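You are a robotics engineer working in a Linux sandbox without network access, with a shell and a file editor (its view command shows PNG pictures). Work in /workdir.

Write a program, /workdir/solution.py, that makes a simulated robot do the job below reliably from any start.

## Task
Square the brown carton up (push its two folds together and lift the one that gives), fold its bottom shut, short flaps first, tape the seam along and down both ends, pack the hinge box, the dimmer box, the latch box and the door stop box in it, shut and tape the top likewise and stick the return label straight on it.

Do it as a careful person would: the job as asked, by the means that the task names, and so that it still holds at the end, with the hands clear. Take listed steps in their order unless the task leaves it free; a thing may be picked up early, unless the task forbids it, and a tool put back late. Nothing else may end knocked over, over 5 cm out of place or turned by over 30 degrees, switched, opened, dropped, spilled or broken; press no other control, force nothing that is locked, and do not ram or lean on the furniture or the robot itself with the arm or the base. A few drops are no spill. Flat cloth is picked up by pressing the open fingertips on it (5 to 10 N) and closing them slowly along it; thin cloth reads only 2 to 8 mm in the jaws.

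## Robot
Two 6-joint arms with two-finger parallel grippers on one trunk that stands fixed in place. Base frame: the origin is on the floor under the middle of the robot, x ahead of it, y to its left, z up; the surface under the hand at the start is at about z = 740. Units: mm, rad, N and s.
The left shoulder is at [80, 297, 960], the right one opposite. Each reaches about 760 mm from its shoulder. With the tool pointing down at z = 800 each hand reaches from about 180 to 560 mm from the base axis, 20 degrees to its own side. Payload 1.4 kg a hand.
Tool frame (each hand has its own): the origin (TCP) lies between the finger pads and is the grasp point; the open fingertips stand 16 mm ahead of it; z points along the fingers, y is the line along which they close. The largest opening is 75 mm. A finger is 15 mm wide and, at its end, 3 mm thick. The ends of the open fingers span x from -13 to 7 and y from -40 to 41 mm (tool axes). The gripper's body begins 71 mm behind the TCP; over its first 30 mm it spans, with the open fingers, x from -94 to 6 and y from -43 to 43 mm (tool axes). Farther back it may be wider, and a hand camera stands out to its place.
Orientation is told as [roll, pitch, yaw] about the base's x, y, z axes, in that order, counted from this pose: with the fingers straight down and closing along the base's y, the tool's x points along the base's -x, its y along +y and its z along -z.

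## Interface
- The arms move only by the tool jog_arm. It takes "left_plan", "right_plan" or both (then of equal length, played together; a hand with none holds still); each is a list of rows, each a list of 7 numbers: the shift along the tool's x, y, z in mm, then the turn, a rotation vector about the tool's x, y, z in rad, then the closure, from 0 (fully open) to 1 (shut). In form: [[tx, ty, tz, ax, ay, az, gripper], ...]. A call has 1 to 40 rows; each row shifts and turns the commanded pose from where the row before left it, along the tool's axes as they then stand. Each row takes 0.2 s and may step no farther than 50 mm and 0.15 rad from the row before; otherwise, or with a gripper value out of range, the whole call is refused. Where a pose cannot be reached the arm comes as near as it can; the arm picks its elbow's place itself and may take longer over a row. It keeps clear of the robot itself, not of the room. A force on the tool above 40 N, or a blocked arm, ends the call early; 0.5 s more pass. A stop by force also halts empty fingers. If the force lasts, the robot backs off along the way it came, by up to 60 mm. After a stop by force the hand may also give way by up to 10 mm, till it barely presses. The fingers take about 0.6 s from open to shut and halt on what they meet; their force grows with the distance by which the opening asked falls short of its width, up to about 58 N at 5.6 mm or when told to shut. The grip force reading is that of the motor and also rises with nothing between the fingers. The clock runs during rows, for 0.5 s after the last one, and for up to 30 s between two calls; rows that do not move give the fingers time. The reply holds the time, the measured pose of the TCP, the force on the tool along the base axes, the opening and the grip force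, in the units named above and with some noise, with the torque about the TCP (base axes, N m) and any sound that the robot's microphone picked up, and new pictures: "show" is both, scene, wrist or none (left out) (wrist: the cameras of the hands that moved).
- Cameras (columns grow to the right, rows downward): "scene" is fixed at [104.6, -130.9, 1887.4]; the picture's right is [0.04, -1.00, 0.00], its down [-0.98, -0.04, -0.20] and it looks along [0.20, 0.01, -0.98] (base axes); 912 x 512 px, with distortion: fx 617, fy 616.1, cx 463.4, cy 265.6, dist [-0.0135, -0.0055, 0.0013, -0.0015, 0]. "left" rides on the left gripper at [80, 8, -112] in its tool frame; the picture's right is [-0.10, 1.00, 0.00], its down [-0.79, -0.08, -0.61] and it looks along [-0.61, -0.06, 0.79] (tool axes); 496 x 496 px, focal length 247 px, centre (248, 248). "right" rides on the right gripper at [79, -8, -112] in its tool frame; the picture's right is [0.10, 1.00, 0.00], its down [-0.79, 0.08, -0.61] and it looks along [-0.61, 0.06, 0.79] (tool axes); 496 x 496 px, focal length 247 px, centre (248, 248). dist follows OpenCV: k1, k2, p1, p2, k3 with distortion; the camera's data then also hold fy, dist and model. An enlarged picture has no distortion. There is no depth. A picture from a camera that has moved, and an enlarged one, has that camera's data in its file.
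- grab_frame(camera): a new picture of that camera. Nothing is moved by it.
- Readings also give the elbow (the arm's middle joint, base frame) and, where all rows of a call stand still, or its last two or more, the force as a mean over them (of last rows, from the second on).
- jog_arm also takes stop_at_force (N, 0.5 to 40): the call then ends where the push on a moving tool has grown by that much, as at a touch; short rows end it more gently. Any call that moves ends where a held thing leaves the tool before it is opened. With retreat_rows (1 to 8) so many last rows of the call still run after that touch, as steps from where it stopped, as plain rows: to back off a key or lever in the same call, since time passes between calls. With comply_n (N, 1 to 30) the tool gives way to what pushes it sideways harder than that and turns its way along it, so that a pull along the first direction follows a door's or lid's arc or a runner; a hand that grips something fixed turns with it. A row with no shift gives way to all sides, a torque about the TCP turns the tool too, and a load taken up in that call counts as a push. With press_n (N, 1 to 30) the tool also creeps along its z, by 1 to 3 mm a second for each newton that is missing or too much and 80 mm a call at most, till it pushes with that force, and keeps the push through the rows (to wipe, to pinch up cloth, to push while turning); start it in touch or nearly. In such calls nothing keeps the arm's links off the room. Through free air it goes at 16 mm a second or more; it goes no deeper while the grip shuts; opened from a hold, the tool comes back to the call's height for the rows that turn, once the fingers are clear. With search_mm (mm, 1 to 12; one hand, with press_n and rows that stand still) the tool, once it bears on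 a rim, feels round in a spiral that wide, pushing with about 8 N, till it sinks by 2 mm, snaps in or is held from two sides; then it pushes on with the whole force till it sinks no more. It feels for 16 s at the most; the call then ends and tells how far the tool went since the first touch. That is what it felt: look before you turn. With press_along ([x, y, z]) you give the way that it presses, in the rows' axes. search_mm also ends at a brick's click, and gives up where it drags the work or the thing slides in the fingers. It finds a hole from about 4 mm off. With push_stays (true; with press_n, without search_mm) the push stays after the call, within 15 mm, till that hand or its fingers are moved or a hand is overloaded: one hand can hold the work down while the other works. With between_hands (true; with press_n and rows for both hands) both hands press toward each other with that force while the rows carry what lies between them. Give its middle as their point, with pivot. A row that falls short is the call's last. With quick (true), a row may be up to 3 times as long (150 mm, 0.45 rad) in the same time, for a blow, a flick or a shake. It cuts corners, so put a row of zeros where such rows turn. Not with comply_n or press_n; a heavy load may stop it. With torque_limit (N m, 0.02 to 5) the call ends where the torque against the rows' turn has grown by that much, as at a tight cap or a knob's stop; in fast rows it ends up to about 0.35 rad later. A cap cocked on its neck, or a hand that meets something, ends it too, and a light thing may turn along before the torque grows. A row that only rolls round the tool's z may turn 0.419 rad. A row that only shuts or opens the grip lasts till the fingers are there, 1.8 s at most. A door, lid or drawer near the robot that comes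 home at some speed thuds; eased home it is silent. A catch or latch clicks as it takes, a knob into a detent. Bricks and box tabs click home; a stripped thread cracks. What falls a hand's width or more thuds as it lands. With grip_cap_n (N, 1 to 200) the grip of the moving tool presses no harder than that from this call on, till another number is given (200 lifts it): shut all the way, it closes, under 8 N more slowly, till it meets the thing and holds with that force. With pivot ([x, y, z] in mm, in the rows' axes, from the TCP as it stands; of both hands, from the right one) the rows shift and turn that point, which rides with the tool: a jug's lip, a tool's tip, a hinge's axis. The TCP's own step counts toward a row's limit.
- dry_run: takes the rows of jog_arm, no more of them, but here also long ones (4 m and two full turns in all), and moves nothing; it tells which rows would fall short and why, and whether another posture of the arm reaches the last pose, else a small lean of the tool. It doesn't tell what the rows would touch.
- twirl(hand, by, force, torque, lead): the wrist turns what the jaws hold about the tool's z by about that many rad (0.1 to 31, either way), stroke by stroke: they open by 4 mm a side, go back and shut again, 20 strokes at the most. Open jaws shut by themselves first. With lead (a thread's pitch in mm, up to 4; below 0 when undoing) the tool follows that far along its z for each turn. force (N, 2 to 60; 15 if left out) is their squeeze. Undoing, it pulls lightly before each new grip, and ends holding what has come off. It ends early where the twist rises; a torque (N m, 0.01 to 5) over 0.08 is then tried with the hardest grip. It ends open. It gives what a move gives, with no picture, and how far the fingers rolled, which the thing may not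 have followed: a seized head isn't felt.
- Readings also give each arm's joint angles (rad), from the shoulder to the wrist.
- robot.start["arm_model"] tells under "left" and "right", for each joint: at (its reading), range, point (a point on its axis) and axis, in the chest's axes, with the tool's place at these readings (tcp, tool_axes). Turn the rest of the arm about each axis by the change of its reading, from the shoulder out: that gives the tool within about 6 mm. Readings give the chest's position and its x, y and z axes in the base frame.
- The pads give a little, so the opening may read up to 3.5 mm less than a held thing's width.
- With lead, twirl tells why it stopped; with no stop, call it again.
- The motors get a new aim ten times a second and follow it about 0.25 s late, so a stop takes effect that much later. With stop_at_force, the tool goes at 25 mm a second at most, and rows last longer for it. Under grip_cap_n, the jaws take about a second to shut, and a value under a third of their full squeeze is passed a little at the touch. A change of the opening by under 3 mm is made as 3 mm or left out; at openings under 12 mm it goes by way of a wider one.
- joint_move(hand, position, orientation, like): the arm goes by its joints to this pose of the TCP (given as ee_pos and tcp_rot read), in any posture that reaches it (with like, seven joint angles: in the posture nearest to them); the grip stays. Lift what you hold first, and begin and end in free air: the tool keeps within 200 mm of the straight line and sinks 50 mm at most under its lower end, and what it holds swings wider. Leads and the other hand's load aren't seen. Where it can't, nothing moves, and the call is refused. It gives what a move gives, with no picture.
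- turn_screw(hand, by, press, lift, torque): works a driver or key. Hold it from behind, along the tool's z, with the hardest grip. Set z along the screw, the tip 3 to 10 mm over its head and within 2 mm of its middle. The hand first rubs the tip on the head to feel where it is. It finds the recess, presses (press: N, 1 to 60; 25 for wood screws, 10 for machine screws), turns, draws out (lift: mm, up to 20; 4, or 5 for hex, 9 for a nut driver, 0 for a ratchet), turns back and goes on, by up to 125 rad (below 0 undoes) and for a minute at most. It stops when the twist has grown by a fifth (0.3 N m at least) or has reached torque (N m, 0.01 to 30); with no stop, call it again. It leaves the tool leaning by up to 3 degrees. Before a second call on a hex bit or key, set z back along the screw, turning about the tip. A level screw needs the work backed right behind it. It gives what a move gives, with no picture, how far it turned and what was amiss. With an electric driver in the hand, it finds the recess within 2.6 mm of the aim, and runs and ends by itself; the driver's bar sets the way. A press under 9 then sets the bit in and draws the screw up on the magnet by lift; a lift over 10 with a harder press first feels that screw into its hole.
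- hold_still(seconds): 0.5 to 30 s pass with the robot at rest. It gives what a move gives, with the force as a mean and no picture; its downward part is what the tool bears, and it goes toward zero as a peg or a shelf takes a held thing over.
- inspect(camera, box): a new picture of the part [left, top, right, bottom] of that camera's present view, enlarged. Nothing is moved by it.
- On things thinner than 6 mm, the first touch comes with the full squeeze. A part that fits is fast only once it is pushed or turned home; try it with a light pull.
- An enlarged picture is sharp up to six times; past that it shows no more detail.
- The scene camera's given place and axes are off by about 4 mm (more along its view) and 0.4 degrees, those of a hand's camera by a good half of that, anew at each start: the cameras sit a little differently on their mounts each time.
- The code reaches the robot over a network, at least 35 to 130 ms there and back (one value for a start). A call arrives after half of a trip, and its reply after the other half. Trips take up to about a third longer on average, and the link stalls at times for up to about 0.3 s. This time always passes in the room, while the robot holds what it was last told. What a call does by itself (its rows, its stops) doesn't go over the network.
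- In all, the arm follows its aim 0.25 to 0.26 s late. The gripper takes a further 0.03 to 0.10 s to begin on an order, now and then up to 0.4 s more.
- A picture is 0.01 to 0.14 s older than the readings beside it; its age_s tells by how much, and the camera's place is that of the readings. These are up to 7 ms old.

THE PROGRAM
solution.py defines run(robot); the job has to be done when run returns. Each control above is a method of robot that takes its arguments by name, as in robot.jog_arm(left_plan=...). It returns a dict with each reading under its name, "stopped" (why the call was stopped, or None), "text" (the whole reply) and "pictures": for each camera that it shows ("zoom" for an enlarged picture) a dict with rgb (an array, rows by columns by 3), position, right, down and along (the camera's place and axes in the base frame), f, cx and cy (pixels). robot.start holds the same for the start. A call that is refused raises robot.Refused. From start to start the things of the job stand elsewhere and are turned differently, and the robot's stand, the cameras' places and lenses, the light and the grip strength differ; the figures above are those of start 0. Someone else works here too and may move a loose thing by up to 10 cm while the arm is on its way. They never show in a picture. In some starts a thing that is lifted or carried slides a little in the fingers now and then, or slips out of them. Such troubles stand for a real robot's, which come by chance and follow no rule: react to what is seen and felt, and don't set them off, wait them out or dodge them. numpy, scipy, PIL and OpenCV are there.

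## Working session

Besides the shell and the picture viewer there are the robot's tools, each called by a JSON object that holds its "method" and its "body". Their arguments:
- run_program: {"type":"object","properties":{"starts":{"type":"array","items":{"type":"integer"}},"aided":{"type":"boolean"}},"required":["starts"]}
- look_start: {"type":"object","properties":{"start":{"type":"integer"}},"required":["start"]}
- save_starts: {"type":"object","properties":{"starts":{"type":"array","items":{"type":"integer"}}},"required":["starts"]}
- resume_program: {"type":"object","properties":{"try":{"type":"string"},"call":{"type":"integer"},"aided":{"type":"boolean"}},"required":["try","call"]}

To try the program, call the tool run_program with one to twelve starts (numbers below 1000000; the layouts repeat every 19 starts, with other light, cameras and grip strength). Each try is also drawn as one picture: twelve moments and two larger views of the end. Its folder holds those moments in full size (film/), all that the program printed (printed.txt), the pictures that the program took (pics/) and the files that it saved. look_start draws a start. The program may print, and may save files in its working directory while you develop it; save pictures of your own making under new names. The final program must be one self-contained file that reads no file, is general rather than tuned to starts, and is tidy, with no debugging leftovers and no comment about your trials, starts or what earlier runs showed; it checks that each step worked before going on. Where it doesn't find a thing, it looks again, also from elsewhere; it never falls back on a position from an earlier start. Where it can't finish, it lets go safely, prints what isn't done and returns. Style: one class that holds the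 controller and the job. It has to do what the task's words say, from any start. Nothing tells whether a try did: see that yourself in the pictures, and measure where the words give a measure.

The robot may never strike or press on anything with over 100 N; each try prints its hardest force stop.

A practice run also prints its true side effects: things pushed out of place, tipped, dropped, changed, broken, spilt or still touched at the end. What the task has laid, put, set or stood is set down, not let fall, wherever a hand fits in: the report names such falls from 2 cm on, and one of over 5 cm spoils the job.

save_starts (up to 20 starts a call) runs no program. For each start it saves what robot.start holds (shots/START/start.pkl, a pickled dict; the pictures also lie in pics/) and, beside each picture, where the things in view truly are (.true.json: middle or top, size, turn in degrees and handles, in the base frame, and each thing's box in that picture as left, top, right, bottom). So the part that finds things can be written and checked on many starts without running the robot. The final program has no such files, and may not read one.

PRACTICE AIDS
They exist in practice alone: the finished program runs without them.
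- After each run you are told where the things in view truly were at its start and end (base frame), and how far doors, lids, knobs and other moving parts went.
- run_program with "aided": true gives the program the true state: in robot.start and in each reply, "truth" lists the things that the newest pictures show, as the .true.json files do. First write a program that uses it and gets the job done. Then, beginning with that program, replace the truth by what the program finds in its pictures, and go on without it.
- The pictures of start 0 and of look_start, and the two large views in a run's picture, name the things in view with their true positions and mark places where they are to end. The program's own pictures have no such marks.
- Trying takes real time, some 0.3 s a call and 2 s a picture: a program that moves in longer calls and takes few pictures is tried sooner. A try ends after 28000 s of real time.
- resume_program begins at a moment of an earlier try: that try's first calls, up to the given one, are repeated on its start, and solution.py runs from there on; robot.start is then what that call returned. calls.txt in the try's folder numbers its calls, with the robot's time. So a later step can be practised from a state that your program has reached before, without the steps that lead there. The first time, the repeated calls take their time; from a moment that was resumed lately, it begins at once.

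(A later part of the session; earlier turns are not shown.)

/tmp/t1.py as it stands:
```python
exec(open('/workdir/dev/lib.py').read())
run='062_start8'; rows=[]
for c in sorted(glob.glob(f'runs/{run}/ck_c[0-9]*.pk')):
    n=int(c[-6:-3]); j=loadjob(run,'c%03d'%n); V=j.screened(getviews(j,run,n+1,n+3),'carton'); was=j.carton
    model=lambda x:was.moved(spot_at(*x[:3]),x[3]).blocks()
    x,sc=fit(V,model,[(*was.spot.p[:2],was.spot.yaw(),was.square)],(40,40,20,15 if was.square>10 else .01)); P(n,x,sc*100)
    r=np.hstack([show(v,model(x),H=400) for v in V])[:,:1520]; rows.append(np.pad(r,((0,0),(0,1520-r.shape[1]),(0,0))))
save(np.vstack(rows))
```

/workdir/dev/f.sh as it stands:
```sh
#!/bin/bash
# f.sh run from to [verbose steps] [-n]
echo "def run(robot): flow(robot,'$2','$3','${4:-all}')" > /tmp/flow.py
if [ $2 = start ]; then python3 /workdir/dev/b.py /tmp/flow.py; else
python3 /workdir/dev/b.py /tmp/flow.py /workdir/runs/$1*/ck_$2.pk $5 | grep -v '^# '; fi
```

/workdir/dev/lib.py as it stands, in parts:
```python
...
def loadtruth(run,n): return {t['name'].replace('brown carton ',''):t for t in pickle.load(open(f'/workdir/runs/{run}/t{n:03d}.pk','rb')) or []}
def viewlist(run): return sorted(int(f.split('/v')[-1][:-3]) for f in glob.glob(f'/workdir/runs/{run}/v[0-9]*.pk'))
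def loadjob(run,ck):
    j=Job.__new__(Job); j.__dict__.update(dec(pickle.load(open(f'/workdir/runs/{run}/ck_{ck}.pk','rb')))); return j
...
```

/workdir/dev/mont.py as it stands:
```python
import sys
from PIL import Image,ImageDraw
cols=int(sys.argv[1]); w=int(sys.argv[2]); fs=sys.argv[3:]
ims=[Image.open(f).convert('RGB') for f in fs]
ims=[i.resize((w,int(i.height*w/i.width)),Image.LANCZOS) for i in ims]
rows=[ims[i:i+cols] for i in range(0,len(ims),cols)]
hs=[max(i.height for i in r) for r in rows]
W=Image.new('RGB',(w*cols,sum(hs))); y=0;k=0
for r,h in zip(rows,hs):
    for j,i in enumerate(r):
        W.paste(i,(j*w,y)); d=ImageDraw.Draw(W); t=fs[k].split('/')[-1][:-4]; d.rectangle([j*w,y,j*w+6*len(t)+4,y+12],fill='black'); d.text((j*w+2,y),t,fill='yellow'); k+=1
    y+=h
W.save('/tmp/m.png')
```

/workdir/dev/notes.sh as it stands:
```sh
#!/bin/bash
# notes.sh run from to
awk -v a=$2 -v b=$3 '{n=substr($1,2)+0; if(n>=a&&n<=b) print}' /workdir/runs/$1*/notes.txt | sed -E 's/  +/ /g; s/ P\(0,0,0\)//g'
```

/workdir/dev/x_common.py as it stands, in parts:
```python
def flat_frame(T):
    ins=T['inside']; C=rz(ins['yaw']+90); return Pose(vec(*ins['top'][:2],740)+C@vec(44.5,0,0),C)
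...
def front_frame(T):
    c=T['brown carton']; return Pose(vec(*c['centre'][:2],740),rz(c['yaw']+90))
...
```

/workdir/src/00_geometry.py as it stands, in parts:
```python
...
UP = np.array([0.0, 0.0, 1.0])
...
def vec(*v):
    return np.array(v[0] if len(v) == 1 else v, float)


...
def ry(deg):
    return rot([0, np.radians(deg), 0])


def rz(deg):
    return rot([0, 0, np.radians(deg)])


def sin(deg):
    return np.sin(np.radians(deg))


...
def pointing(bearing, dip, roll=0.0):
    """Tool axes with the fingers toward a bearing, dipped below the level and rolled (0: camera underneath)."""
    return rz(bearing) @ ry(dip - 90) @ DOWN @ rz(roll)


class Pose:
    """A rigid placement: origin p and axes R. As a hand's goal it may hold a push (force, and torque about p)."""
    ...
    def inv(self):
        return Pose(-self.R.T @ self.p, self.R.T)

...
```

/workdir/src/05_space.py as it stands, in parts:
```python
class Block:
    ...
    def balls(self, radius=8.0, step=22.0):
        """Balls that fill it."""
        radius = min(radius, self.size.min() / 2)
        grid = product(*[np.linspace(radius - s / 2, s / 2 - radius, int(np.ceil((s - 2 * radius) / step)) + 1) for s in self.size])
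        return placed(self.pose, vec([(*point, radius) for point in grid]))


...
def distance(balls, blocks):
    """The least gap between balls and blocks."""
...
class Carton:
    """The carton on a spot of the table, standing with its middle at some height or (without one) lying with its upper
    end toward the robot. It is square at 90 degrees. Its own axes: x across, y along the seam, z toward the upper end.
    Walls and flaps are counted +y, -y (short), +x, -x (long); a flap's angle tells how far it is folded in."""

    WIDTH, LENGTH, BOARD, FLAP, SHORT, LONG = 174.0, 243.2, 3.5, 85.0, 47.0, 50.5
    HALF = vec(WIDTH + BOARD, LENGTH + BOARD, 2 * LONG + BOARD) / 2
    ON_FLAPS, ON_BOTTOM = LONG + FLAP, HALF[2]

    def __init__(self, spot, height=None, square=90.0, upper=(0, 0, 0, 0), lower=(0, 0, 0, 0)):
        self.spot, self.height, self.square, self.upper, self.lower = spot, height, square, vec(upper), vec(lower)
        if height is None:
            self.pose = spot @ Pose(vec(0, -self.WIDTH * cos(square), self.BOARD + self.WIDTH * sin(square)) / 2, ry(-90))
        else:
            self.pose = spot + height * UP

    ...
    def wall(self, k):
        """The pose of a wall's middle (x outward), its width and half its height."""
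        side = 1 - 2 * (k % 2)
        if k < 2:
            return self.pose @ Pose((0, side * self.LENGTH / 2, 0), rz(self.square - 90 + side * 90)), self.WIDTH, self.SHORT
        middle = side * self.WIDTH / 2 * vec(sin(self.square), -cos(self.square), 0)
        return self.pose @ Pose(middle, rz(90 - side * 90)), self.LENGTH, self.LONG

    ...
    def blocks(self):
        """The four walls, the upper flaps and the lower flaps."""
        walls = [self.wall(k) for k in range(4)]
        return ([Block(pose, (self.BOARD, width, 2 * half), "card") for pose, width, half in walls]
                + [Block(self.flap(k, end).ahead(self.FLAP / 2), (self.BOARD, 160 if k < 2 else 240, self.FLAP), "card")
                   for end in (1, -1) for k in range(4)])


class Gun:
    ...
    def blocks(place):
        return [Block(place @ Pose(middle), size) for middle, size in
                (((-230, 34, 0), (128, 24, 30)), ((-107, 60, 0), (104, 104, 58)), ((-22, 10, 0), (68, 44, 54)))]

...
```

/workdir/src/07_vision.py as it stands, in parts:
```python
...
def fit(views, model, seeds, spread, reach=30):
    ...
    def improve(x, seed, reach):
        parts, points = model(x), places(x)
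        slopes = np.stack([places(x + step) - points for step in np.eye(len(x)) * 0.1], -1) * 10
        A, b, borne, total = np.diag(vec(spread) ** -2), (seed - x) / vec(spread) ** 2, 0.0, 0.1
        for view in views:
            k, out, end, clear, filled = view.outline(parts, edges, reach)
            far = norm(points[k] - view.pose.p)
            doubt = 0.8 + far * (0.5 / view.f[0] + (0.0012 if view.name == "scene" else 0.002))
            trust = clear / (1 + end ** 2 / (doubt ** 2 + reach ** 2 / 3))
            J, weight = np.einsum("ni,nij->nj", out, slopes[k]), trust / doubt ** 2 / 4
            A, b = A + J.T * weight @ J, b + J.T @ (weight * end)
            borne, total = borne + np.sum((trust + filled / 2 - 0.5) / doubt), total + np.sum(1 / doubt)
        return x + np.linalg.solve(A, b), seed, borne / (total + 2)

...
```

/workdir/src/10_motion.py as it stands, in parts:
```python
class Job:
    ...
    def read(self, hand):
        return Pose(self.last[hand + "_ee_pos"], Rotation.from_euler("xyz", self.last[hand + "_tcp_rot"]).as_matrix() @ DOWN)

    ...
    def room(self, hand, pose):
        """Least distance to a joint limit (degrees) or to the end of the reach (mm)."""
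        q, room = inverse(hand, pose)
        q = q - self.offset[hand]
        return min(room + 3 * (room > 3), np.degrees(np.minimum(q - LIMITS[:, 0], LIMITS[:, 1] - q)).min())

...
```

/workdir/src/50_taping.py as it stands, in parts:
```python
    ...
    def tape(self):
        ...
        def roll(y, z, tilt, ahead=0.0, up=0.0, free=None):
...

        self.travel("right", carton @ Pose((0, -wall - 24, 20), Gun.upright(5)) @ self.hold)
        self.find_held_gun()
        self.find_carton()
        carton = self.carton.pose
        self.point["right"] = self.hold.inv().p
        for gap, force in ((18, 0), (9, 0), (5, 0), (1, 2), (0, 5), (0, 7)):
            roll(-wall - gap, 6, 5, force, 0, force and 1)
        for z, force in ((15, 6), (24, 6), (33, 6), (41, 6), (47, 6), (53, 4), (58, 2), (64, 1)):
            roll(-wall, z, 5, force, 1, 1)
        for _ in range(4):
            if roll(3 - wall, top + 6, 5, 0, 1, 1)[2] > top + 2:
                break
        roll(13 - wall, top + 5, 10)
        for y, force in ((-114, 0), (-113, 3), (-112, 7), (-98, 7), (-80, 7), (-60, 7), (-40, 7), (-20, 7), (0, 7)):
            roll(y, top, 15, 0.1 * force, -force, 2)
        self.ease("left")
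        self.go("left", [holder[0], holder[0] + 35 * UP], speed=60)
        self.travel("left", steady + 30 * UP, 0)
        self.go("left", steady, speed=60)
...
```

View /tmp/m.png

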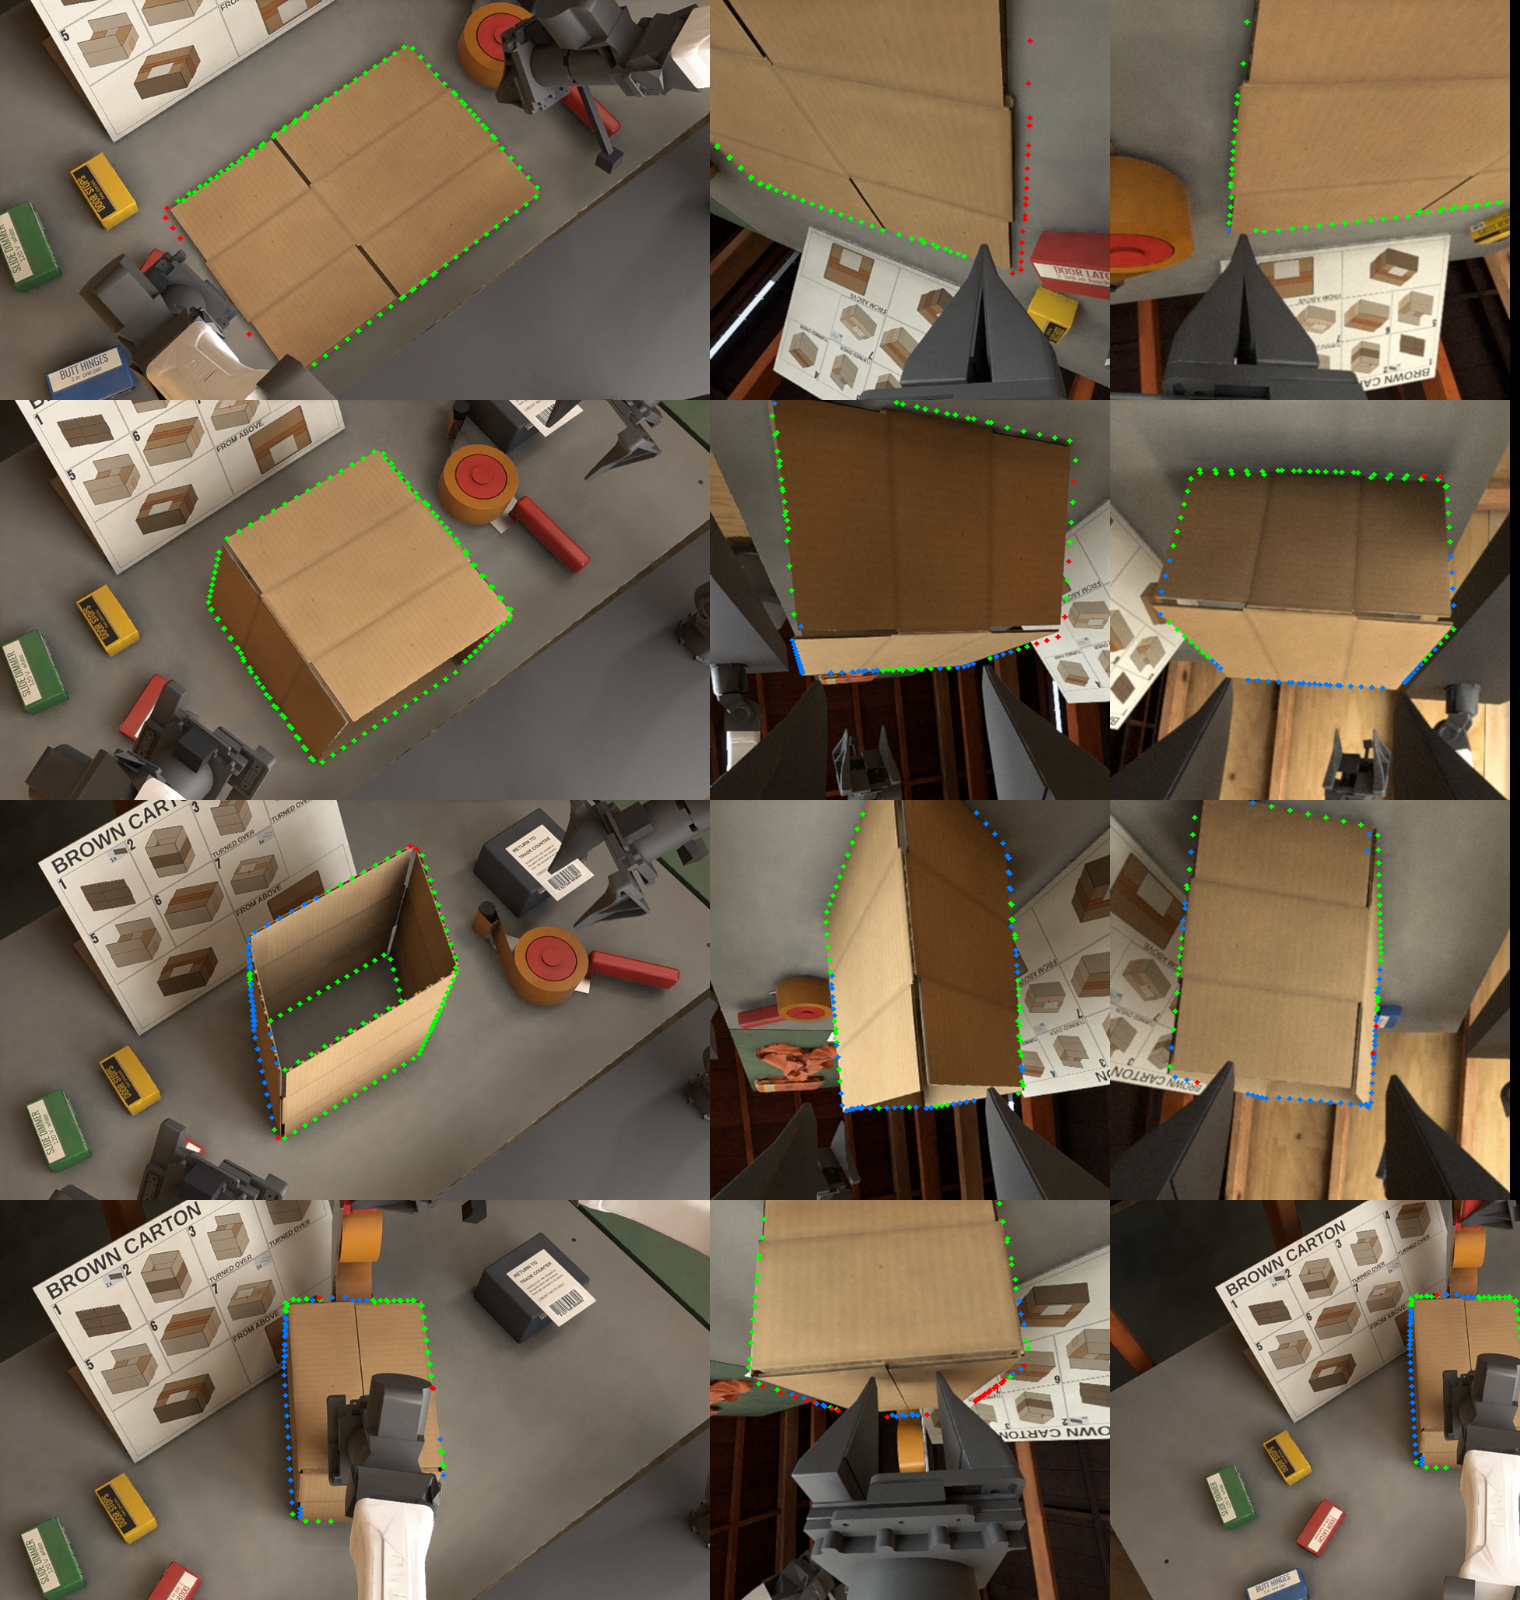

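```bash
cd /workdir && cat > /tmp/t2.py <<'E'
exec(open('/workdir/dev/lib.py').read())
run='062_start8'
for a,b in ((26,28),(60,62),(90,92)):
    T={}
    for n in viewlist(run):
        if a<=n<=b: T.update(loadtruth(run,n))
    F=(front_frame(T) if 'brown carton' in T else flat_frame(T)).inv()
    for n,t in T.items():
        if 'wall' in n or 'bottom' in n or n=='brown carton': print(n,F(t['centre']),t['size'],t.get('now'))
    print()
E
python3 /tmp/t2.py
```

```text
brown carton [0. 0. 2.] [240.0, 101.0, 4.0] NoneTraceback (most recent call last):
  File "/tmp/t2.py", line 9, in <module>
    if 'wall' in n or 'bottom' in n or n=='brown carton': print(n,F(t['centre']),t['size'],t.get('now'))
                                                                                 ~^^^^^^^^
KeyError: 'size'
```

```bash
cd /workdir && sed -i "s/t\['size'\]/t.get('size')/" /tmp/t2.py && python3 /tmp/t2.py; python3 -c "
exec(open('/workdir/dev/lib.py').read())
print(loadtruth('062_start8',26)['left wall'])"
```

```text
brown carton [0. 0. 2.] [240.0, 101.0, 4.0] None
right wall [   0.4 -205.     5. ] None 2.0
left wall [-0.4 35.   9. ] None 2.0
right bottom flap [ -89.6 -205.5    5. ] None -0.0
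left bottom flap [-90.4  34.6   9. ] None 0.0
back wall [   0. -170.   12.] None 178.0
back bottom flap [ -94.  -170.4   12. ] None 0.0
front bottom flap [-94.   -0.4   2. ] None 0.0

brown carton [0. 0. 2.] [240.0, 101.0, 4.0] None
left bottom flap [-90.8 105.9  87. ] None -0.0
left wall [ -0.7 106.   87. ] None 78.8
right wall [  -0.2 -138.1   87. ] None 78.8
right bottom flap [ -90.2 -138.2   87. ] None 0.0
back bottom flap [-93.9 -32.3 172. ] None 0.0
back wall [  0.1 -32.  172. ] None 101.2

brown carton [  0.   0. 136.] [240.0, 101.0, 4.0] None
right bottom flap [  82.  -149.9  226. ] None 0.0
right wall [  82.  -149.9  136. ] None 70.5
left bottom flap [ 81.2  93.4 226. ] None -0.0
front bottom flap [  0.   0. 230.] None 0.1
left wall [ 81.2  93.4 136. ] None 70.5
back bottom flap [165.1 -55.4 230. ] None -1.8
back wall [164.1 -55.5 136. ] None 109.5

{'name': 'brown carton left wall', 'centre': [352.0, 155.0, 749.0], 'moves': 'turns', 'axis': [-1.0, -0.02, 0.0], 'pivot': [354.0, 70.0, 750.0], 'now': 2.0, 'shut_open': [90.0, 0.0]}
```

```bash
cd /workdir && python3 - <<'E'
p='/workdir/src/05_space.py'; s=open(p).read()
s=s.replace("174.0, 243.2, 3.5, 85.0, 47.0, 50.5","170.0, 240.0, 3.5, 85.0, 47.0, 50.5").replace("vec(WIDTH + BOARD, LENGTH + BOARD, 2 * LONG + BOARD) / 2","vec(WIDTH / 2 + BOARD, LENGTH / 2 + BOARD, LONG + BOARD / 2)")
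s=s.replace("self.BOARD + self.WIDTH * sin(square)) / 2","2 * self.BOARD + self.WIDTH * sin(square)) / 2")
s=s.replace('''        side = 1 - 2 * (k % 2)
        if k < 2:
            return self.pose @ Pose((0, side * self.LENGTH / 2, 0), rz(self.square - 90 + side * 90)), self.WIDTH, self.SHORT''','''        side, board = 1 - 2 * (k % 2), Pose((self.BOARD / 2, 0, 0))
        if k < 2:
            return self.pose @ Pose((0, side * self.LENGTH / 2, 0), rz(self.square - 90 + side * 90)) @ board, self.WIDTH, self.SHORT''').replace("rz(90 - side * 90)), self.LENGTH, self.LONG","rz(90 - side * 90)) @ board, self.LENGTH, self.LONG")
open(p,'w').write(s)
p='/workdir/src/07_vision.py'; s=open(p).read()
s=s.replace("borne, total = borne + np.sum((trust + filled / 2 - 0.5) / doubt), total + np.sum(1 / doubt)","borne += np.sum((trust + filled / 2 - 0.5) / doubt)\n            total += np.sum((1 - 0.7 * filled * (1 - clear)) / doubt)")
open(p,'w').write(s)
p='/workdir/src/50_taping.py'; s=open(p).read()
s=s.replace("((15, 6), (24, 6), (33, 6), (41, 6), (47, 6), (53, 4), (58, 2), (64, 1)):\n            roll(-wall, z, 5, force, 1, 1)","((15, 6), (24, 6), (33, 6), (39, 6), (42, 5), (43, 1.5), (54, 0.5), (66, 0)):\n            roll(-wall, z, 5, force, 1, force and 1)")
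s=s.replace("if roll(3 - wall, top + 6, 5, 0, 1, 1)[2]","if roll(3 - wall, top + 6, 5, 0, 1)[2]")
open(p,'w').write(s)
E
python3 /tmp/t1.py; dev/f.sh 062 shut0 up "taped0 lying up"
```

```text
25 [351.  122.1   0.7   2. ] 60.8
59 [353.6  52.6  -1.7  79.3] 65.9
89 [432.   17.6  -2.4  69.2] 54.6
179 [452.5 -23.7  57.9  86.9] 48.8
resume at call 175
mock: 138 s
```

{"method": "resume_program", "body": {"try": "062_start8", "call": 175, "aided": true}}

```text
start 8: the program ran to its end; ended at 454 s after 180 calls; force stops 0; side effects: none; picture: runs/063_start8/film.png
truly, at the start (base frame, mm): brown carton middle [353.0, 120.0, 742.0], turned -89.0 degrees; hinge box middle [352.0, 436.0, 754.0], turned -103.0 degrees; brown carton inside top [308.0, 119.0, 828.0], turned -89.0 degrees; dimmer box middle [543.0, 418.0, 759.0], turned -9.0 degrees; latch box middle [405.0, 316.0, 756.0], turned 115.0 degrees; door stop box middle [550.0, 297.0, 757.0], turned -1.0 degrees; return label middle [464.0, -403.0, 815.0], turned -89.0 degrees; brown carton back bottom flap middle [262.0, -52.0, 752.0], turned to 0.0 degrees (shut 90.0, open 0.0); brown carton back wall middle [356.0, -50.0, 752.0], turned to 178.0 degrees (shut 90.0, open 0.0); brown carton front bottom flap middle [259.0, 118.0, 742.0], turned to 0.0 degrees (shut 90.0, open 0.0); brown carton left bottom flap middle [262.0, 153.0, 749.0], turned to 0.0 degrees (shut 90.0, open 0.0); brown carton back top flap middle [450.0, -48.0, 752.0], turned to 0.0 degrees (shut 90.0, open 0.0); brown carton left wall middle [352.0, 155.0, 749.0], turned to 2.0 degrees (shut 90.0, open 0.0); brown carton front top flap middle [447.0, 122.0, 742.0], turned to 0.0 degrees (shut 90.0, open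 0.0); brown carton left top flap middle [442.0, 157.0, 749.0], turned to 0.0 degrees (shut 90.0, open 0.0); red tape gun middle [379.0, -271.0, 769.0], turned 3.0 degrees
truly, at the end (base frame, mm): brown carton middle [463.0, 102.0, 792.0], turned -75.0 degrees; brown carton inside top [379.0, 80.0, 748.0], turned -75.0 degrees; dimmer box middle [543.0, 418.0, 759.0], turned -9.0 degrees; latch box middle [405.0, 316.0, 756.0], turned 115.0 degrees; door stop box middle [550.0, 297.0, 757.0], turned -1.0 degrees; return label middle [464.0, -403.0, 815.0], turned -89.0 degrees; brown carton left top flap middle [348.0, 196.0, 882.0], turned to -0.0 degrees (shut 90.0, open 0.0); brown carton left wall middle [348.0, 196.0, 792.0], turned to 88.3 degrees (shut 90.0, open 0.0); brown carton right top flap middle [411.0, -40.0, 882.0], turned to 0.0 degrees (shut 90.0, open 0.0); red tape gun middle [328.0, -334.0, 769.0], turned 39.0 degrees; brown carton front top flap middle [465.0, 103.0, 886.0], turned to -3.3 degrees (shut 90.0, open 0.0); brown carton back top flap middle [296.0, 53.0, 886.0], turned to 0.2 degrees (shut 90.0, open 0.0); brown carton left bottom flap middle [360.0, 154.0, 746.0], turned to 89.9 degrees (shut 90.0, open 0.0); brown carton right wall middle [411.0, -40.0, 792.0], turned to 88.3 degrees (shut 90.0, open 0.0); brown carton back wall middle [296.0, 53.0, 792.0], turned to 91.7 degrees (shut 90.0, open 0.0); brown carton front bottom flap middle [421.0, 91.0, 742.0], turned to 90.1 degrees (shut 90.0, open 0.0)
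truly, parts that move: brown carton back bottom flap turns from 90 (shut) to 0 (open) degrees: 0 at the start, -17.5 to 90.3 on the way, 90.2 at the end; brown carton back wall turns from 90 (shut) to 0 (open) degrees: 178 at the start, 45 to 178 on the way, 91.7 at the end; brown carton front bottom flap turns from 90 (shut) to 0 (open) degrees: 0 at the start, -12.4 to 90.3 on the way, 90.1 at the end; brown carton left bottom flap turns from 90 (shut) to 0 (open) degrees: 0 at the start, 0 to 141.9 on the way, 89.9 at the end; brown carton back top flap turns from 90 (shut) to 0 (open) degrees: 0 at the start, -1.6 to 3.3 on the way, 0.2 at the end; brown carton left wall turns from 90 (shut) to 0 (open) degrees: 2 at the start, 2 to 135 on the way, 88.3 at the end; brown carton front top flap turns from 90 (shut) to 0 (open) degrees: 0 at the start, -16.5 to 10.7 on the way, -3.3 at the end; brown carton left top flap turns from 90 (shut) to 0 (open) degrees: 0 at the start, 0 to 0 on the way, -0 at the end
  held [-0.3 -0.6  0.4 -0.2 -0.9  0.8] 50.2
 carton #181 (453,-24,58) sq86 sc41 err(3,4,0,-2) (90,90,90,90) (0,0,2,-1)
 carton #292 (457,-26,60) sq89 sc70 err(3,3,0,1) (90,90,90,90) (0,0,0,1)
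CK taped0 call 292 t=382
 carton #342 (441,89,9) sq91 sc69 err(-1,4,0,0) (0,0,1,0) (90,90,90,90)
CK lying call 342 t=431
 carton #355 (380,82,15) sq91 sc63 err(1,4,0,0) (0,0,-3,0) (90,90,90,90)
CK up call 355 t=454
```

```bash
cd /workdir && cd runs/063_start8 && python3 ../../dev/mont.py 4 480 v290.png v291.png v292.png n30[0-9].png n31[4-9].png v340.png v341.png v342.png v353.png v354.png v355.png; cd ../..; dev/notes.sh 063 182 345 | cut -c1-110 | awk 'NR%2==0'
```

```text
#184 roll -140.5 6 [ -3.3 -141.2 0.7] |l e(-1,3,-3) P(0,-1,-18) w44 |r e(-1,-3,-5) w22 Bbf=90 fbf=90 lbf=90 lw
#188 roll -132.5 6 [ -0.4 -138.1 6.2] |l e(-1,2,-2) P(2,-2,-18) w44 |r e(5,-3,0) P(-1,2,1) w22 Bbf=90 fbf=90 l
#192 roll -131.5 6 [ 1.3 -131.8 5.8] |l e(0,1,-1) P(4,-4,-18) w44 |r e(1,1,0) P(-6,4,1) w22 Bbf=90 fbf=90 lbf=
#196 roll -131.5 24 [ 0.1 -133.4 24.8] |l e(0,1,-1) P(4,-4,-18) w44 |r e(2,-1,1) P(-5,4,2) w22 Bbf=90 fbf=90 l
#200 roll -131.5 39 [ 0. -133.5 39.2] |l e(0,1,-1) P(4,-4,-18) w44 |r e(2,-1,0) P(-5,4,2) w22 Bbf=90 fbf=90 lb
#204 roll -131.5 43 [ 3.5 -137.2 49.6] |l e(-1,2,-2) P(2,-3,-18) w44 |r e(7,0,7) P(-1,1,2) w22 Bbf=90 fbf=90 l
#208 roll -131.5 66 [ -0.2 -126.4 64.7] |l e(-1,1,-2) P(2,-3,-18) w44 |r e(-4,3,-1) P(0,0,1) w22 Bbf=90 fbf=90
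#212 roll -118.5 69.2 [ -1.8 -114.3 63.2] |l e(-1,0,-2) P(3,-4,-18) w44 |r e(-4,1,-6) w22 Bbf=90 fbf=90 lbf=90
#216 roll -113 64.2 [ -0.3 -111.7 62.3] |l e(0,0,-1) P(3,-4,-18) w44 |r e(-1,0,-2) P(0,0,-3) w22 Bbf=90 fbf=90
#220 roll -98 64.2 [ -1.5 -99.5 60.7] |l e(0,0,-1) P(3,-4,-18) w44 |r e(1,-2,-4) P(0,1,-7) w22 Bbf=90 fbf=90 l
#224 roll -60 64.2 [ -0.7 -60.9 61.1] |l e(0,0,-1) P(3,-4,-18) w44 |r e(0,-1,-3) P(0,1,-7) w22 Bbf=90 fbf=90 l
#228 roll -20 64.2 [ -0.3 -19.2 61.5] |l e(0,0,-1) P(4,-4,-18) w44 |r e(-1,0,-3) P(0,1,-7) w22 Bbf=90 fbf=90 l
#235 roll 0 64.2 [ 0.7 6.4 61.5] |l e(-1,3,-5) P(0,0,-16) w0 |r e(-5,4,-3) P(0,1,-7) w22 Bbf=90 fbf=90 lbf=90 
#239 roll 40 64.2 [-0.2 40. 61.4] |l e(-2,1,-4) P(1,-1,-16) w0 |r e(0,0,-3) P(0,1,-7) w22 Bbf=90 fbf=90 lbf=90
#243 roll 80 64.2 [-1.7 82.3 61.9] |l e(-2,1,-4) P(1,-2,-16) w0 |r e(-3,0,-2) P(1,1,-7) w22 Bbf=90 fbf=90 lbf=
#247 roll 108 64.2 [ -0.1 106.8 62.3] |l e(-2,1,-4) P(1,-2,-16) w0 |r e(1,-1,-2) P(2,1,-7) w22 Bbf=90 fbf=90 l
#251 roll 114 66.2 [ 1.1 111.1 67. ] |l e(-2,1,-4) P(1,-2,-16) w0 |r e(3,-1,1) P(2,1,0) w22 Bbf=90 fbf=90 lbf=
#255 roll 140.5 56.2 [ 0.5 140.6 59.7] |l e(-1,1,-4) P(2,-2,-16) w0 |r e(0,0,3) P(1,0,0) w22 Bbf=90 fbf=90 lbf
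#259 roll 136.5 40 [ -0.3 139. 39.2] |l e(-1,1,-4) P(2,-3,-16) w0 |r e(-2,1,-1) P(1,1,0) w22 Bbf=90 fbf=90 lbf
#263 roll 131.5 40 [ -4.3 123.8 39.9] |l e(-2,0,-4) P(0,-2,-16) w0 |r e(4,-8,0) P(7,-2,-1) w22 Bbf=90 fbf=90 l
#267 roll 131.5 24 [ -0.8 124.9 25.9] |l e(-1,0,-4) P(0,-2,-16) w0 |r e(5,-4,2) P(8,0,-3) w22 Bbf=90 fbf=90 lb
#271 roll 131.5 8 [ 2.1 125. 10.2] |l e(-1,0,-4) P(1,-2,-16) w0 |r e(7,-2,2) P(8,0,-3) w22 Bbf=90 fbf=90 lbf=9
#275 roll 151.5 25 [ 3.9 158.3 19.8] |l e(-1,0,-4) P(3,-3,-16) w0 |r e(-4,7,-5) P(3,2,-1) w22 Bbf=90 fbf=90 lb
#297 clamp 0 |l e(-1,1,0) w75 |r e(-1,-2,-2) w75 Bbf=90 fbf=90 lbf=90 lw=88 rbf=90 (412,-103,876) -30.0
#301 clamp 9 |l e(3,0,3) P(7,-5,-1) w75 |r e(-7,3,-1) P(-7,5,0) w75 Bbf=90 fbf=90 lbf=90 lw=88 rbf=90 (410,-10
#305 topple 932.8 |l e(4,-1,-2) P(7,-6,-1) w75 |r e(-4,4,0) P(-6,4,1) w75 Bbf=90 fbf=90 lbf=89 lw=88 rbf=89 (4
#309 topple 969.7 |l e(4,-5,2) P(7,-6,0) w75 |r e(-1,3,5) P(-6,4,2) w75 Bbf=90 fbf=90 lbf=89 lw=88 rbf=89 (406
#313 topple 969.7 |l e(0,-7,0) P(6,-7,-2) w75 |r e(0,3,2) P(-4,5,1) w75 Bbf=90 fbf=90 lbf=89 lw=88 rbf=89 (369
#317 topple 969.7 |l e(1,-5,1) P(4,-8,-2) w75 |r e(2,3,3) P(-2,6,1) w75 Bbf=90 fbf=90 lbf=89 lw=88 (337,4,980)
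#321 topple 969.7 |l e(-5,-6,-1) P(3,-9,-3) w75 |r e(6,4,5) P(0,6,1) w75 Bbf=90 fbf=90 lbf=89 lw=88 (304,60,98
#325 topple 953.7 |l e(-3,-6,-3) P(3,-9,-3) w75 |r e(-5,0,-3) P(-1,5,0) w75 Bbf=90 fbf=90 lbf=89 lw=88 (328,67
#329 topple 929.5 |l e(0,-8,0) P(4,-8,-2) w75 |r e(-1,0,0) P(0,5,0) w75 Bbf=90 fbf=90 lbf=89 lw=88 (390,78,945
#333 topple 898.8 |l e(1,-9,2) P(4,-8,-3) w75 |r e(0,0,0) P(0,5,0) w75 Bbf=90 fbf=90 lbf=89 lw=88 (433,86,921)
#342 carton 0 [440.8 88.8 9.2 91.6] 69.3 |l e(0,1,1) w75 |r e(-2,-1,0) w75
```

View /tmp/m.png

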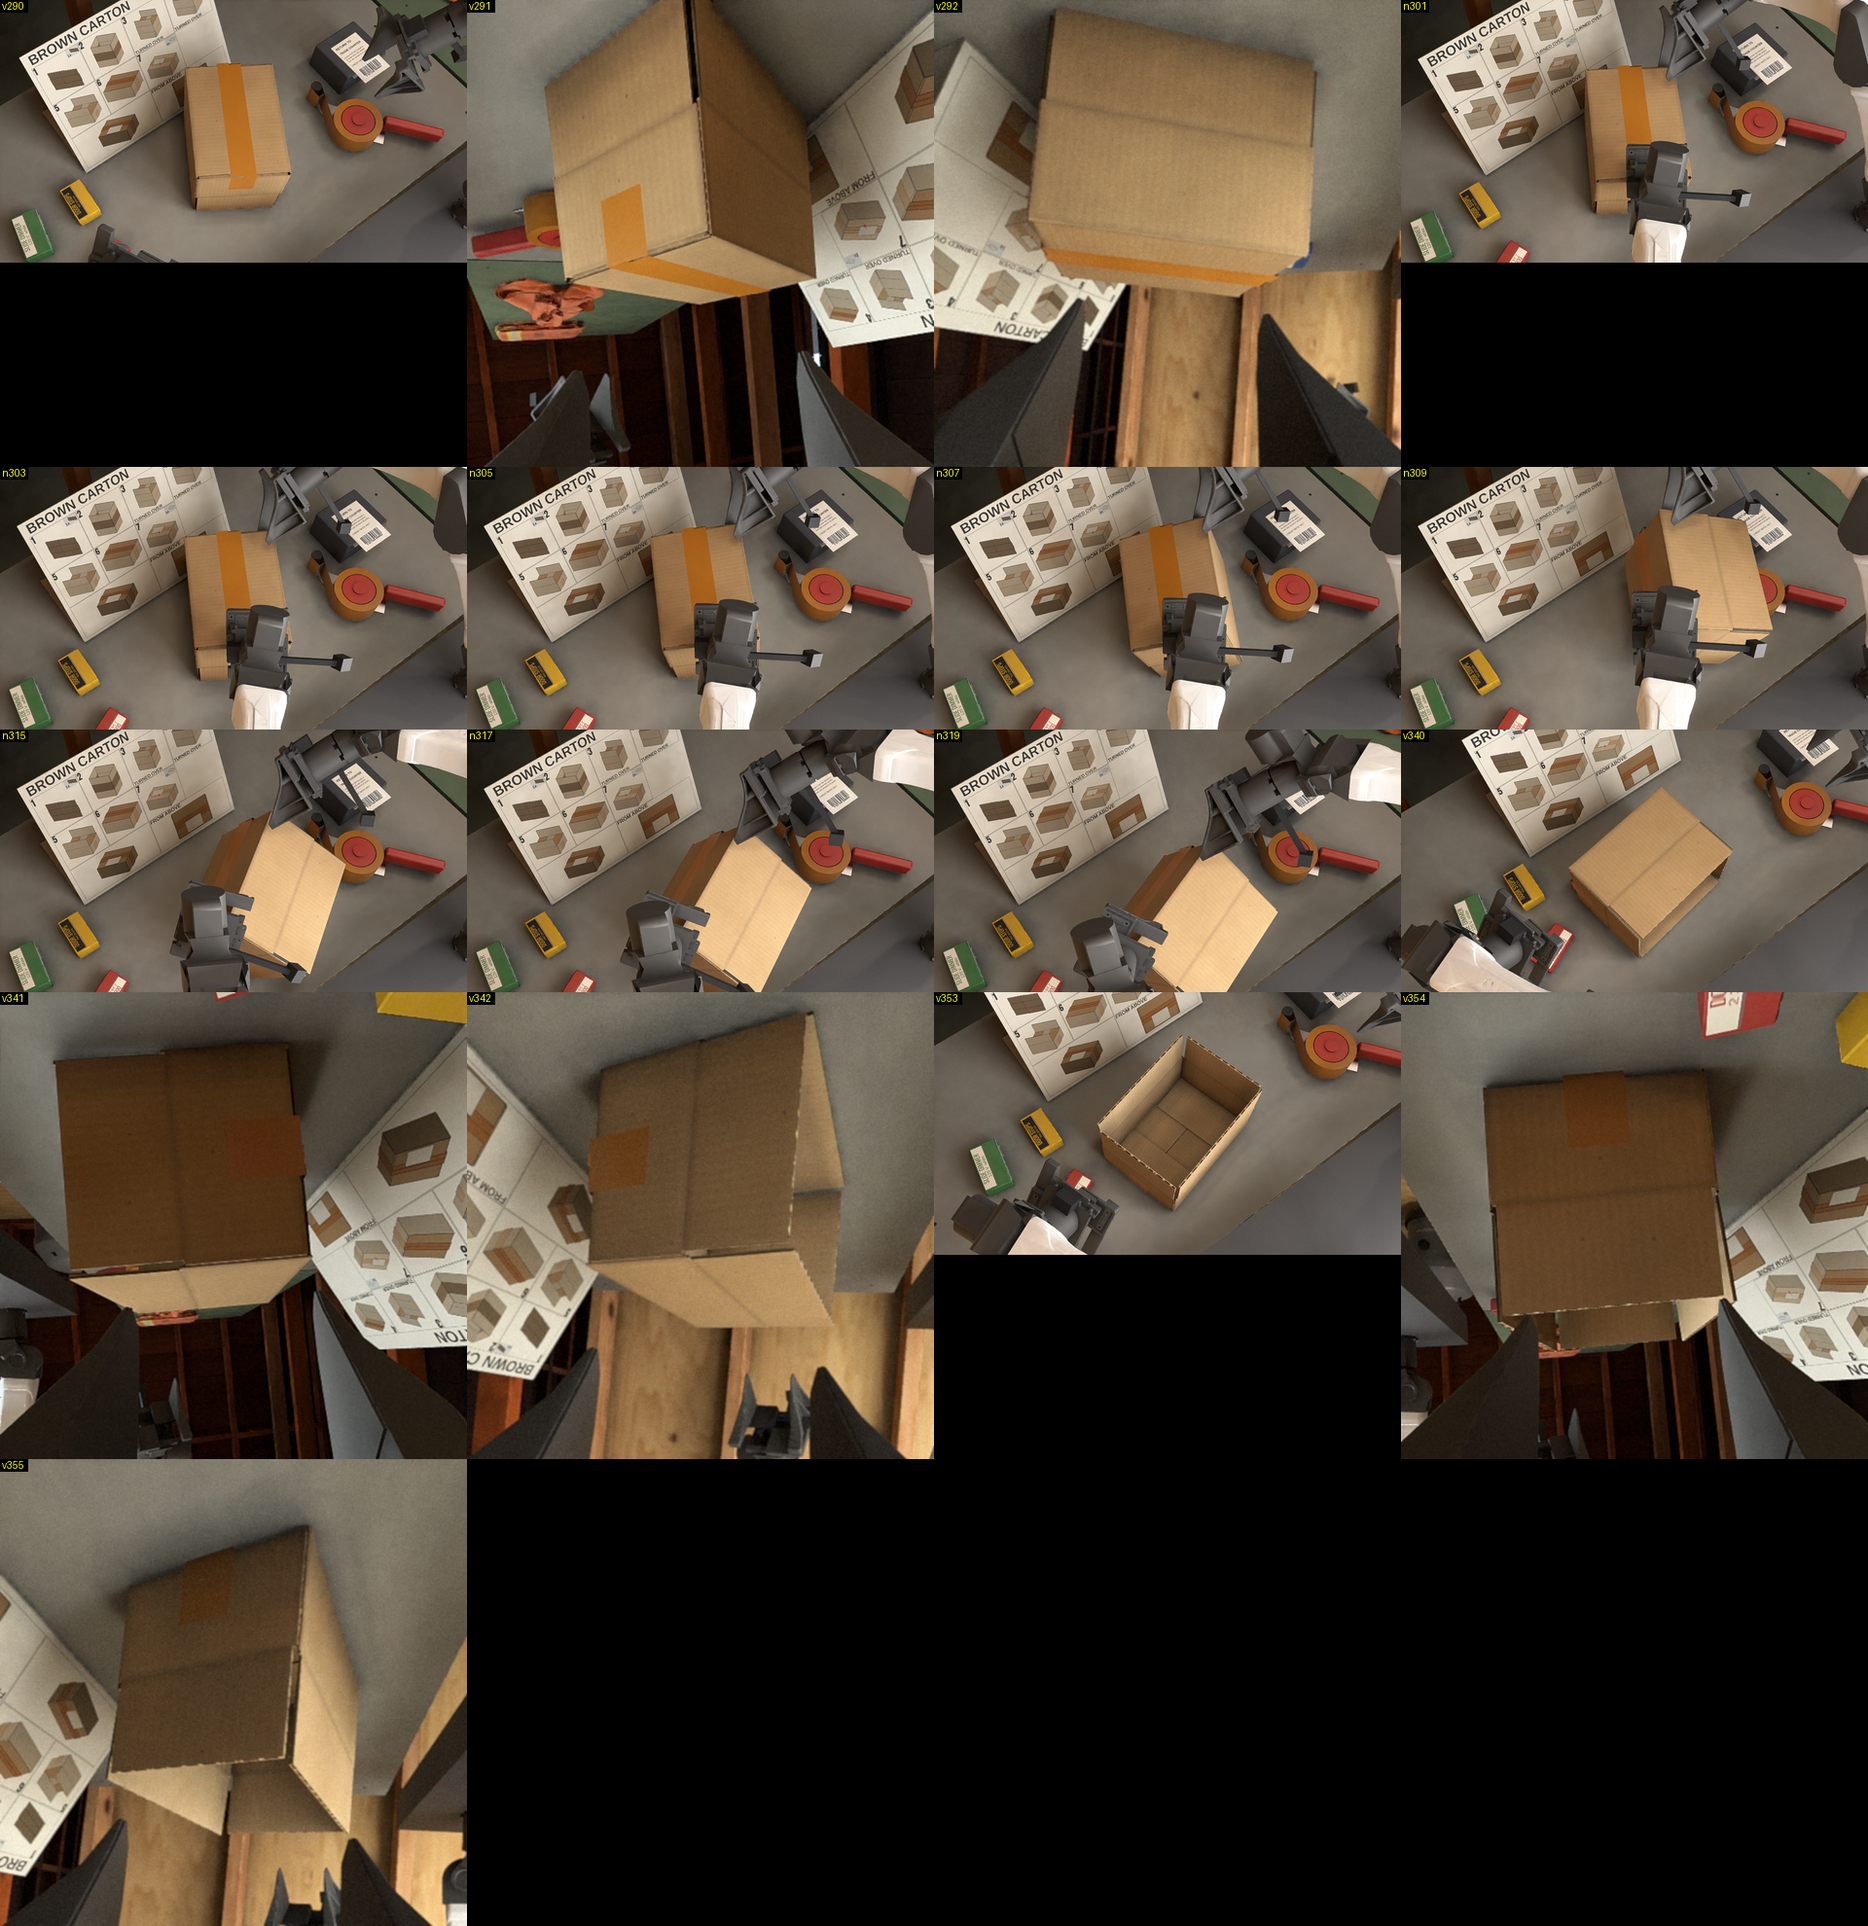

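```bash
cd /workdir && cat > /tmp/t2.py <<'E'
exec(open('/workdir/dev/lib.py').read())
j=loadjob('063_start8','up'); C=j.carton.pose; B=j.carton.blocks()[:8]
print('final pose, TCP 22 above floor; rows tilt, cols y; clearance/room')
for roll in (0,180):
  for x,lean in ((33,0),(33,8),(-33,0),(-33,-8)):
    print('roll',roll,'x',x,'lean',lean)
    for tilt in (-40,-30,-20,-10,0,10,20,30):
        o=[]
        for y in range(-80,81,10):
            p=C@Pose((x,y,-45+22),ry(-lean)@pointing(-90,90+tilt,roll)); o.append('%3d'%distance(j.balls('left',p,60),B))
            if y==0: r=j.room('left',p); r2=j.room('left',p+200*UP)
        print('%4d'%tilt,' '.join(o),'room %d %d'%(r,r2))
    if roll: break
E
python3 /tmp/t2.py
```

```text
final pose, TCP 22 above floor; rows tilt, cols y; clearance/room
roll 0 x 33 lean 0
 -40  -9 -10 -11 -11 -12 -18 -20 -15 -15 -16 -17 -18 -26 -33 -26 -32 -25 room 55 44
 -30 -11  -9  -8  -8  -9 -10 -20 -19 -11 -12 -13 -13 -14 -15 -16 -21 -23 room 62 33
 -20 -13 -19 -11  -9  -9  -9 -10 -17 -21 -12 -12 -13 -13 -14 -15 -15 -16 room 63 22
 -10 -19 -18 -18 -15 -13 -14 -14 -14 -15 -21 -18 -16 -17 -17 -18 -18 -19 room 51 11
   0 -31 -27 -17 -25 -30 -29 -22 -20 -20 -21 -21 -22 -23 -23 -24 -24 -25 room 39 0
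  10 -15 -21 -31 -33 -26 -21 -32 -42 -34 -24 -21 -22 -22 -23 -23 -24 -25 room 26 -17
  20 -27 -30 -32 -30 -29 -31 -32 -22 -27 -37 -39 -29 -20 -20 -21 -22 -24 room 12 -29
  30 -28 -30 -32 -33 -31 -29 -28 -31 -35 -25 -26 -36 -40 -30 -20 -19 -19 room -10 -35
roll 0 x 33 lean 8
 -40  -3   5   5   1  -8 -18 -20 -10  -4  -6  -9 -16 -26 -34 -26 -31 -26 room 48 52
 -30 -11  -9   0   6   0 -10 -20 -18  -8  -4  -9  -8  -3  -7 -16 -23 -24 room 55 41
 -20 -13 -19 -11  -3   6   2  -7 -17 -21 -11  -9  -6  -4 -10  -5  -5 -10 room 64 31
 -10 -19 -16 -17 -15  -6   2   7  -1 -11 -21 -18  -8  -6  -8  -2  -9  -6 room 61 20
   0 -31 -26 -16 -23 -28 -27 -21 -13  -3  -1 -11 -21 -17  -7  -6  -8  -3 room 48 8
  10 -19 -21 -31 -34 -26 -20 -31 -41 -35 -25 -14  -4  -9 -19 -20 -10  -9 room 35 -4
  20 -16 -18 -20 -25 -29 -31 -32 -22 -26 -36 -40 -30 -20  -9  -4 -14 -24 room 20 -27
  30 -32 -31 -29 -27 -27 -29 -31 -29 -35 -25 -24 -35 -42 -31 -21 -11  -2 room 2 -33
roll 0 x -33 lean 0
 -40  -2   0   0   0 -10 -20 -19  -9  -6  -5  -8 -17 -27 -33 -27 -30 -27 room 40 49
 -30 -10  -7   0   0  -1 -11 -21 -17  -7  -3  -7  -9  -5  -7 -16 -22 -23 room 48 38
 -20 -14 -18 -12  -2   0   0  -9 -19 -20 -10  -8  -7  -3  -9  -6  -4 -10 room 57 28
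 -10 -18 -17 -18 -14  -8   0   0  -2 -12 -22 -16  -6  -5  -9  -3  -8  -7 room 58 17
   0 -32 -25 -15 -24 -30 -30 -24 -15  -5  -2 -12 -22 -16  -6  -5  -9  -2 room 46 6
  10 -18 -23 -32 -33 -25 -20 -30 -40 -36 -26 -15  -5 -10 -20 -19  -9  -7 room 33 -5
  20 -19 -19 -16 -26 -28 -30 -31 -21 -25 -36 -41 -30 -20 -10  -5 -15 -23 room 20 -19
  30 -19 -20 -22 -23 -25 -32 -30 -28 -34 -24 -25 -35 -41 -31 -21 -10   0 room 5 -38
roll 0 x -33 lean -8
 -40  -2   5   5   0 -10 -20 -19  -9  -5  -5  -8 -17 -27 -34 -27 -31 -27 room 46 43
 -30 -11  -8   1   6  -1 -11 -21 -17  -7  -3  -8  -9  -4  -7 -16 -23 -24 room 54 31
 -20 -14 -18 -12  -2   7   1  -8 -18 -20 -10  -8  -7  -3  -9  -6  -4 -10 room 62 21
 -10 -19 -23 -23 -19 -11  -3   6  -2 -12 -22 -17  -7  -5  -9  -3  -8  -6 room 50 10
   0 -32 -26 -17 -27 -35 -34 -26 -16  -6  -2 -12 -22 -17  -7  -6  -8  -2 room 38 0
  10 -18 -22 -32 -34 -25 -21 -31 -41 -35 -24 -14  -4  -9 -19 -19  -9  -8 room 26 -13
  20 -14 -16 -18 -26 -28 -30 -31 -21 -27 -37 -39 -29 -19  -8  -5 -15 -24 room 13 -29
  30 -27 -29 -31 -32 -30 -28 -29 -28 -34 -24 -26 -37 -40 -29 -19  -9   0 room -1 -40
roll 180 x 33 lean 0
 -40 -24 -25 -25 -26 -30 -30 -33 -33 -38 -37 -32 -22 -14 -18 -14 -17 -15 room -8 -8
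 -30 -25 -25 -26 -27 -27 -28 -29 -30 -34 -31 -38 -37 -26 -15 -19 -12 -16 room -8 -8
 -20 -24 -25 -26 -26 -27 -28 -29 -29 -30 -31 -31 -32 -34 -41 -30 -19 -12 room -10 -10
 -10 -23 -24 -24 -25 -26 -26 -27 -28 -28 -29 -30 -31 -31 -33 -33 -36 -35 room -12 -12
   0 -21 -21 -22 -22 -23 -24 -24 -25 -25 -26 -26 -27 -28 -28 -29 -29 -32 room -15 -15
  10 -24 -20 -21 -21 -22 -22 -23 -23 -24 -24 -25 -25 -26 -26 -27 -27 -28 room -18 -18
  20 -29 -39 -36 -26 -20 -21 -21 -22 -22 -23 -24 -24 -25 -25 -26 -27 -27 room -23 -23
  30 -23 -22 -22 -32 -42 -34 -24 -18 -19 -20 -21 -21 -21 -22 -23 -23 -24 room -27 -35
```

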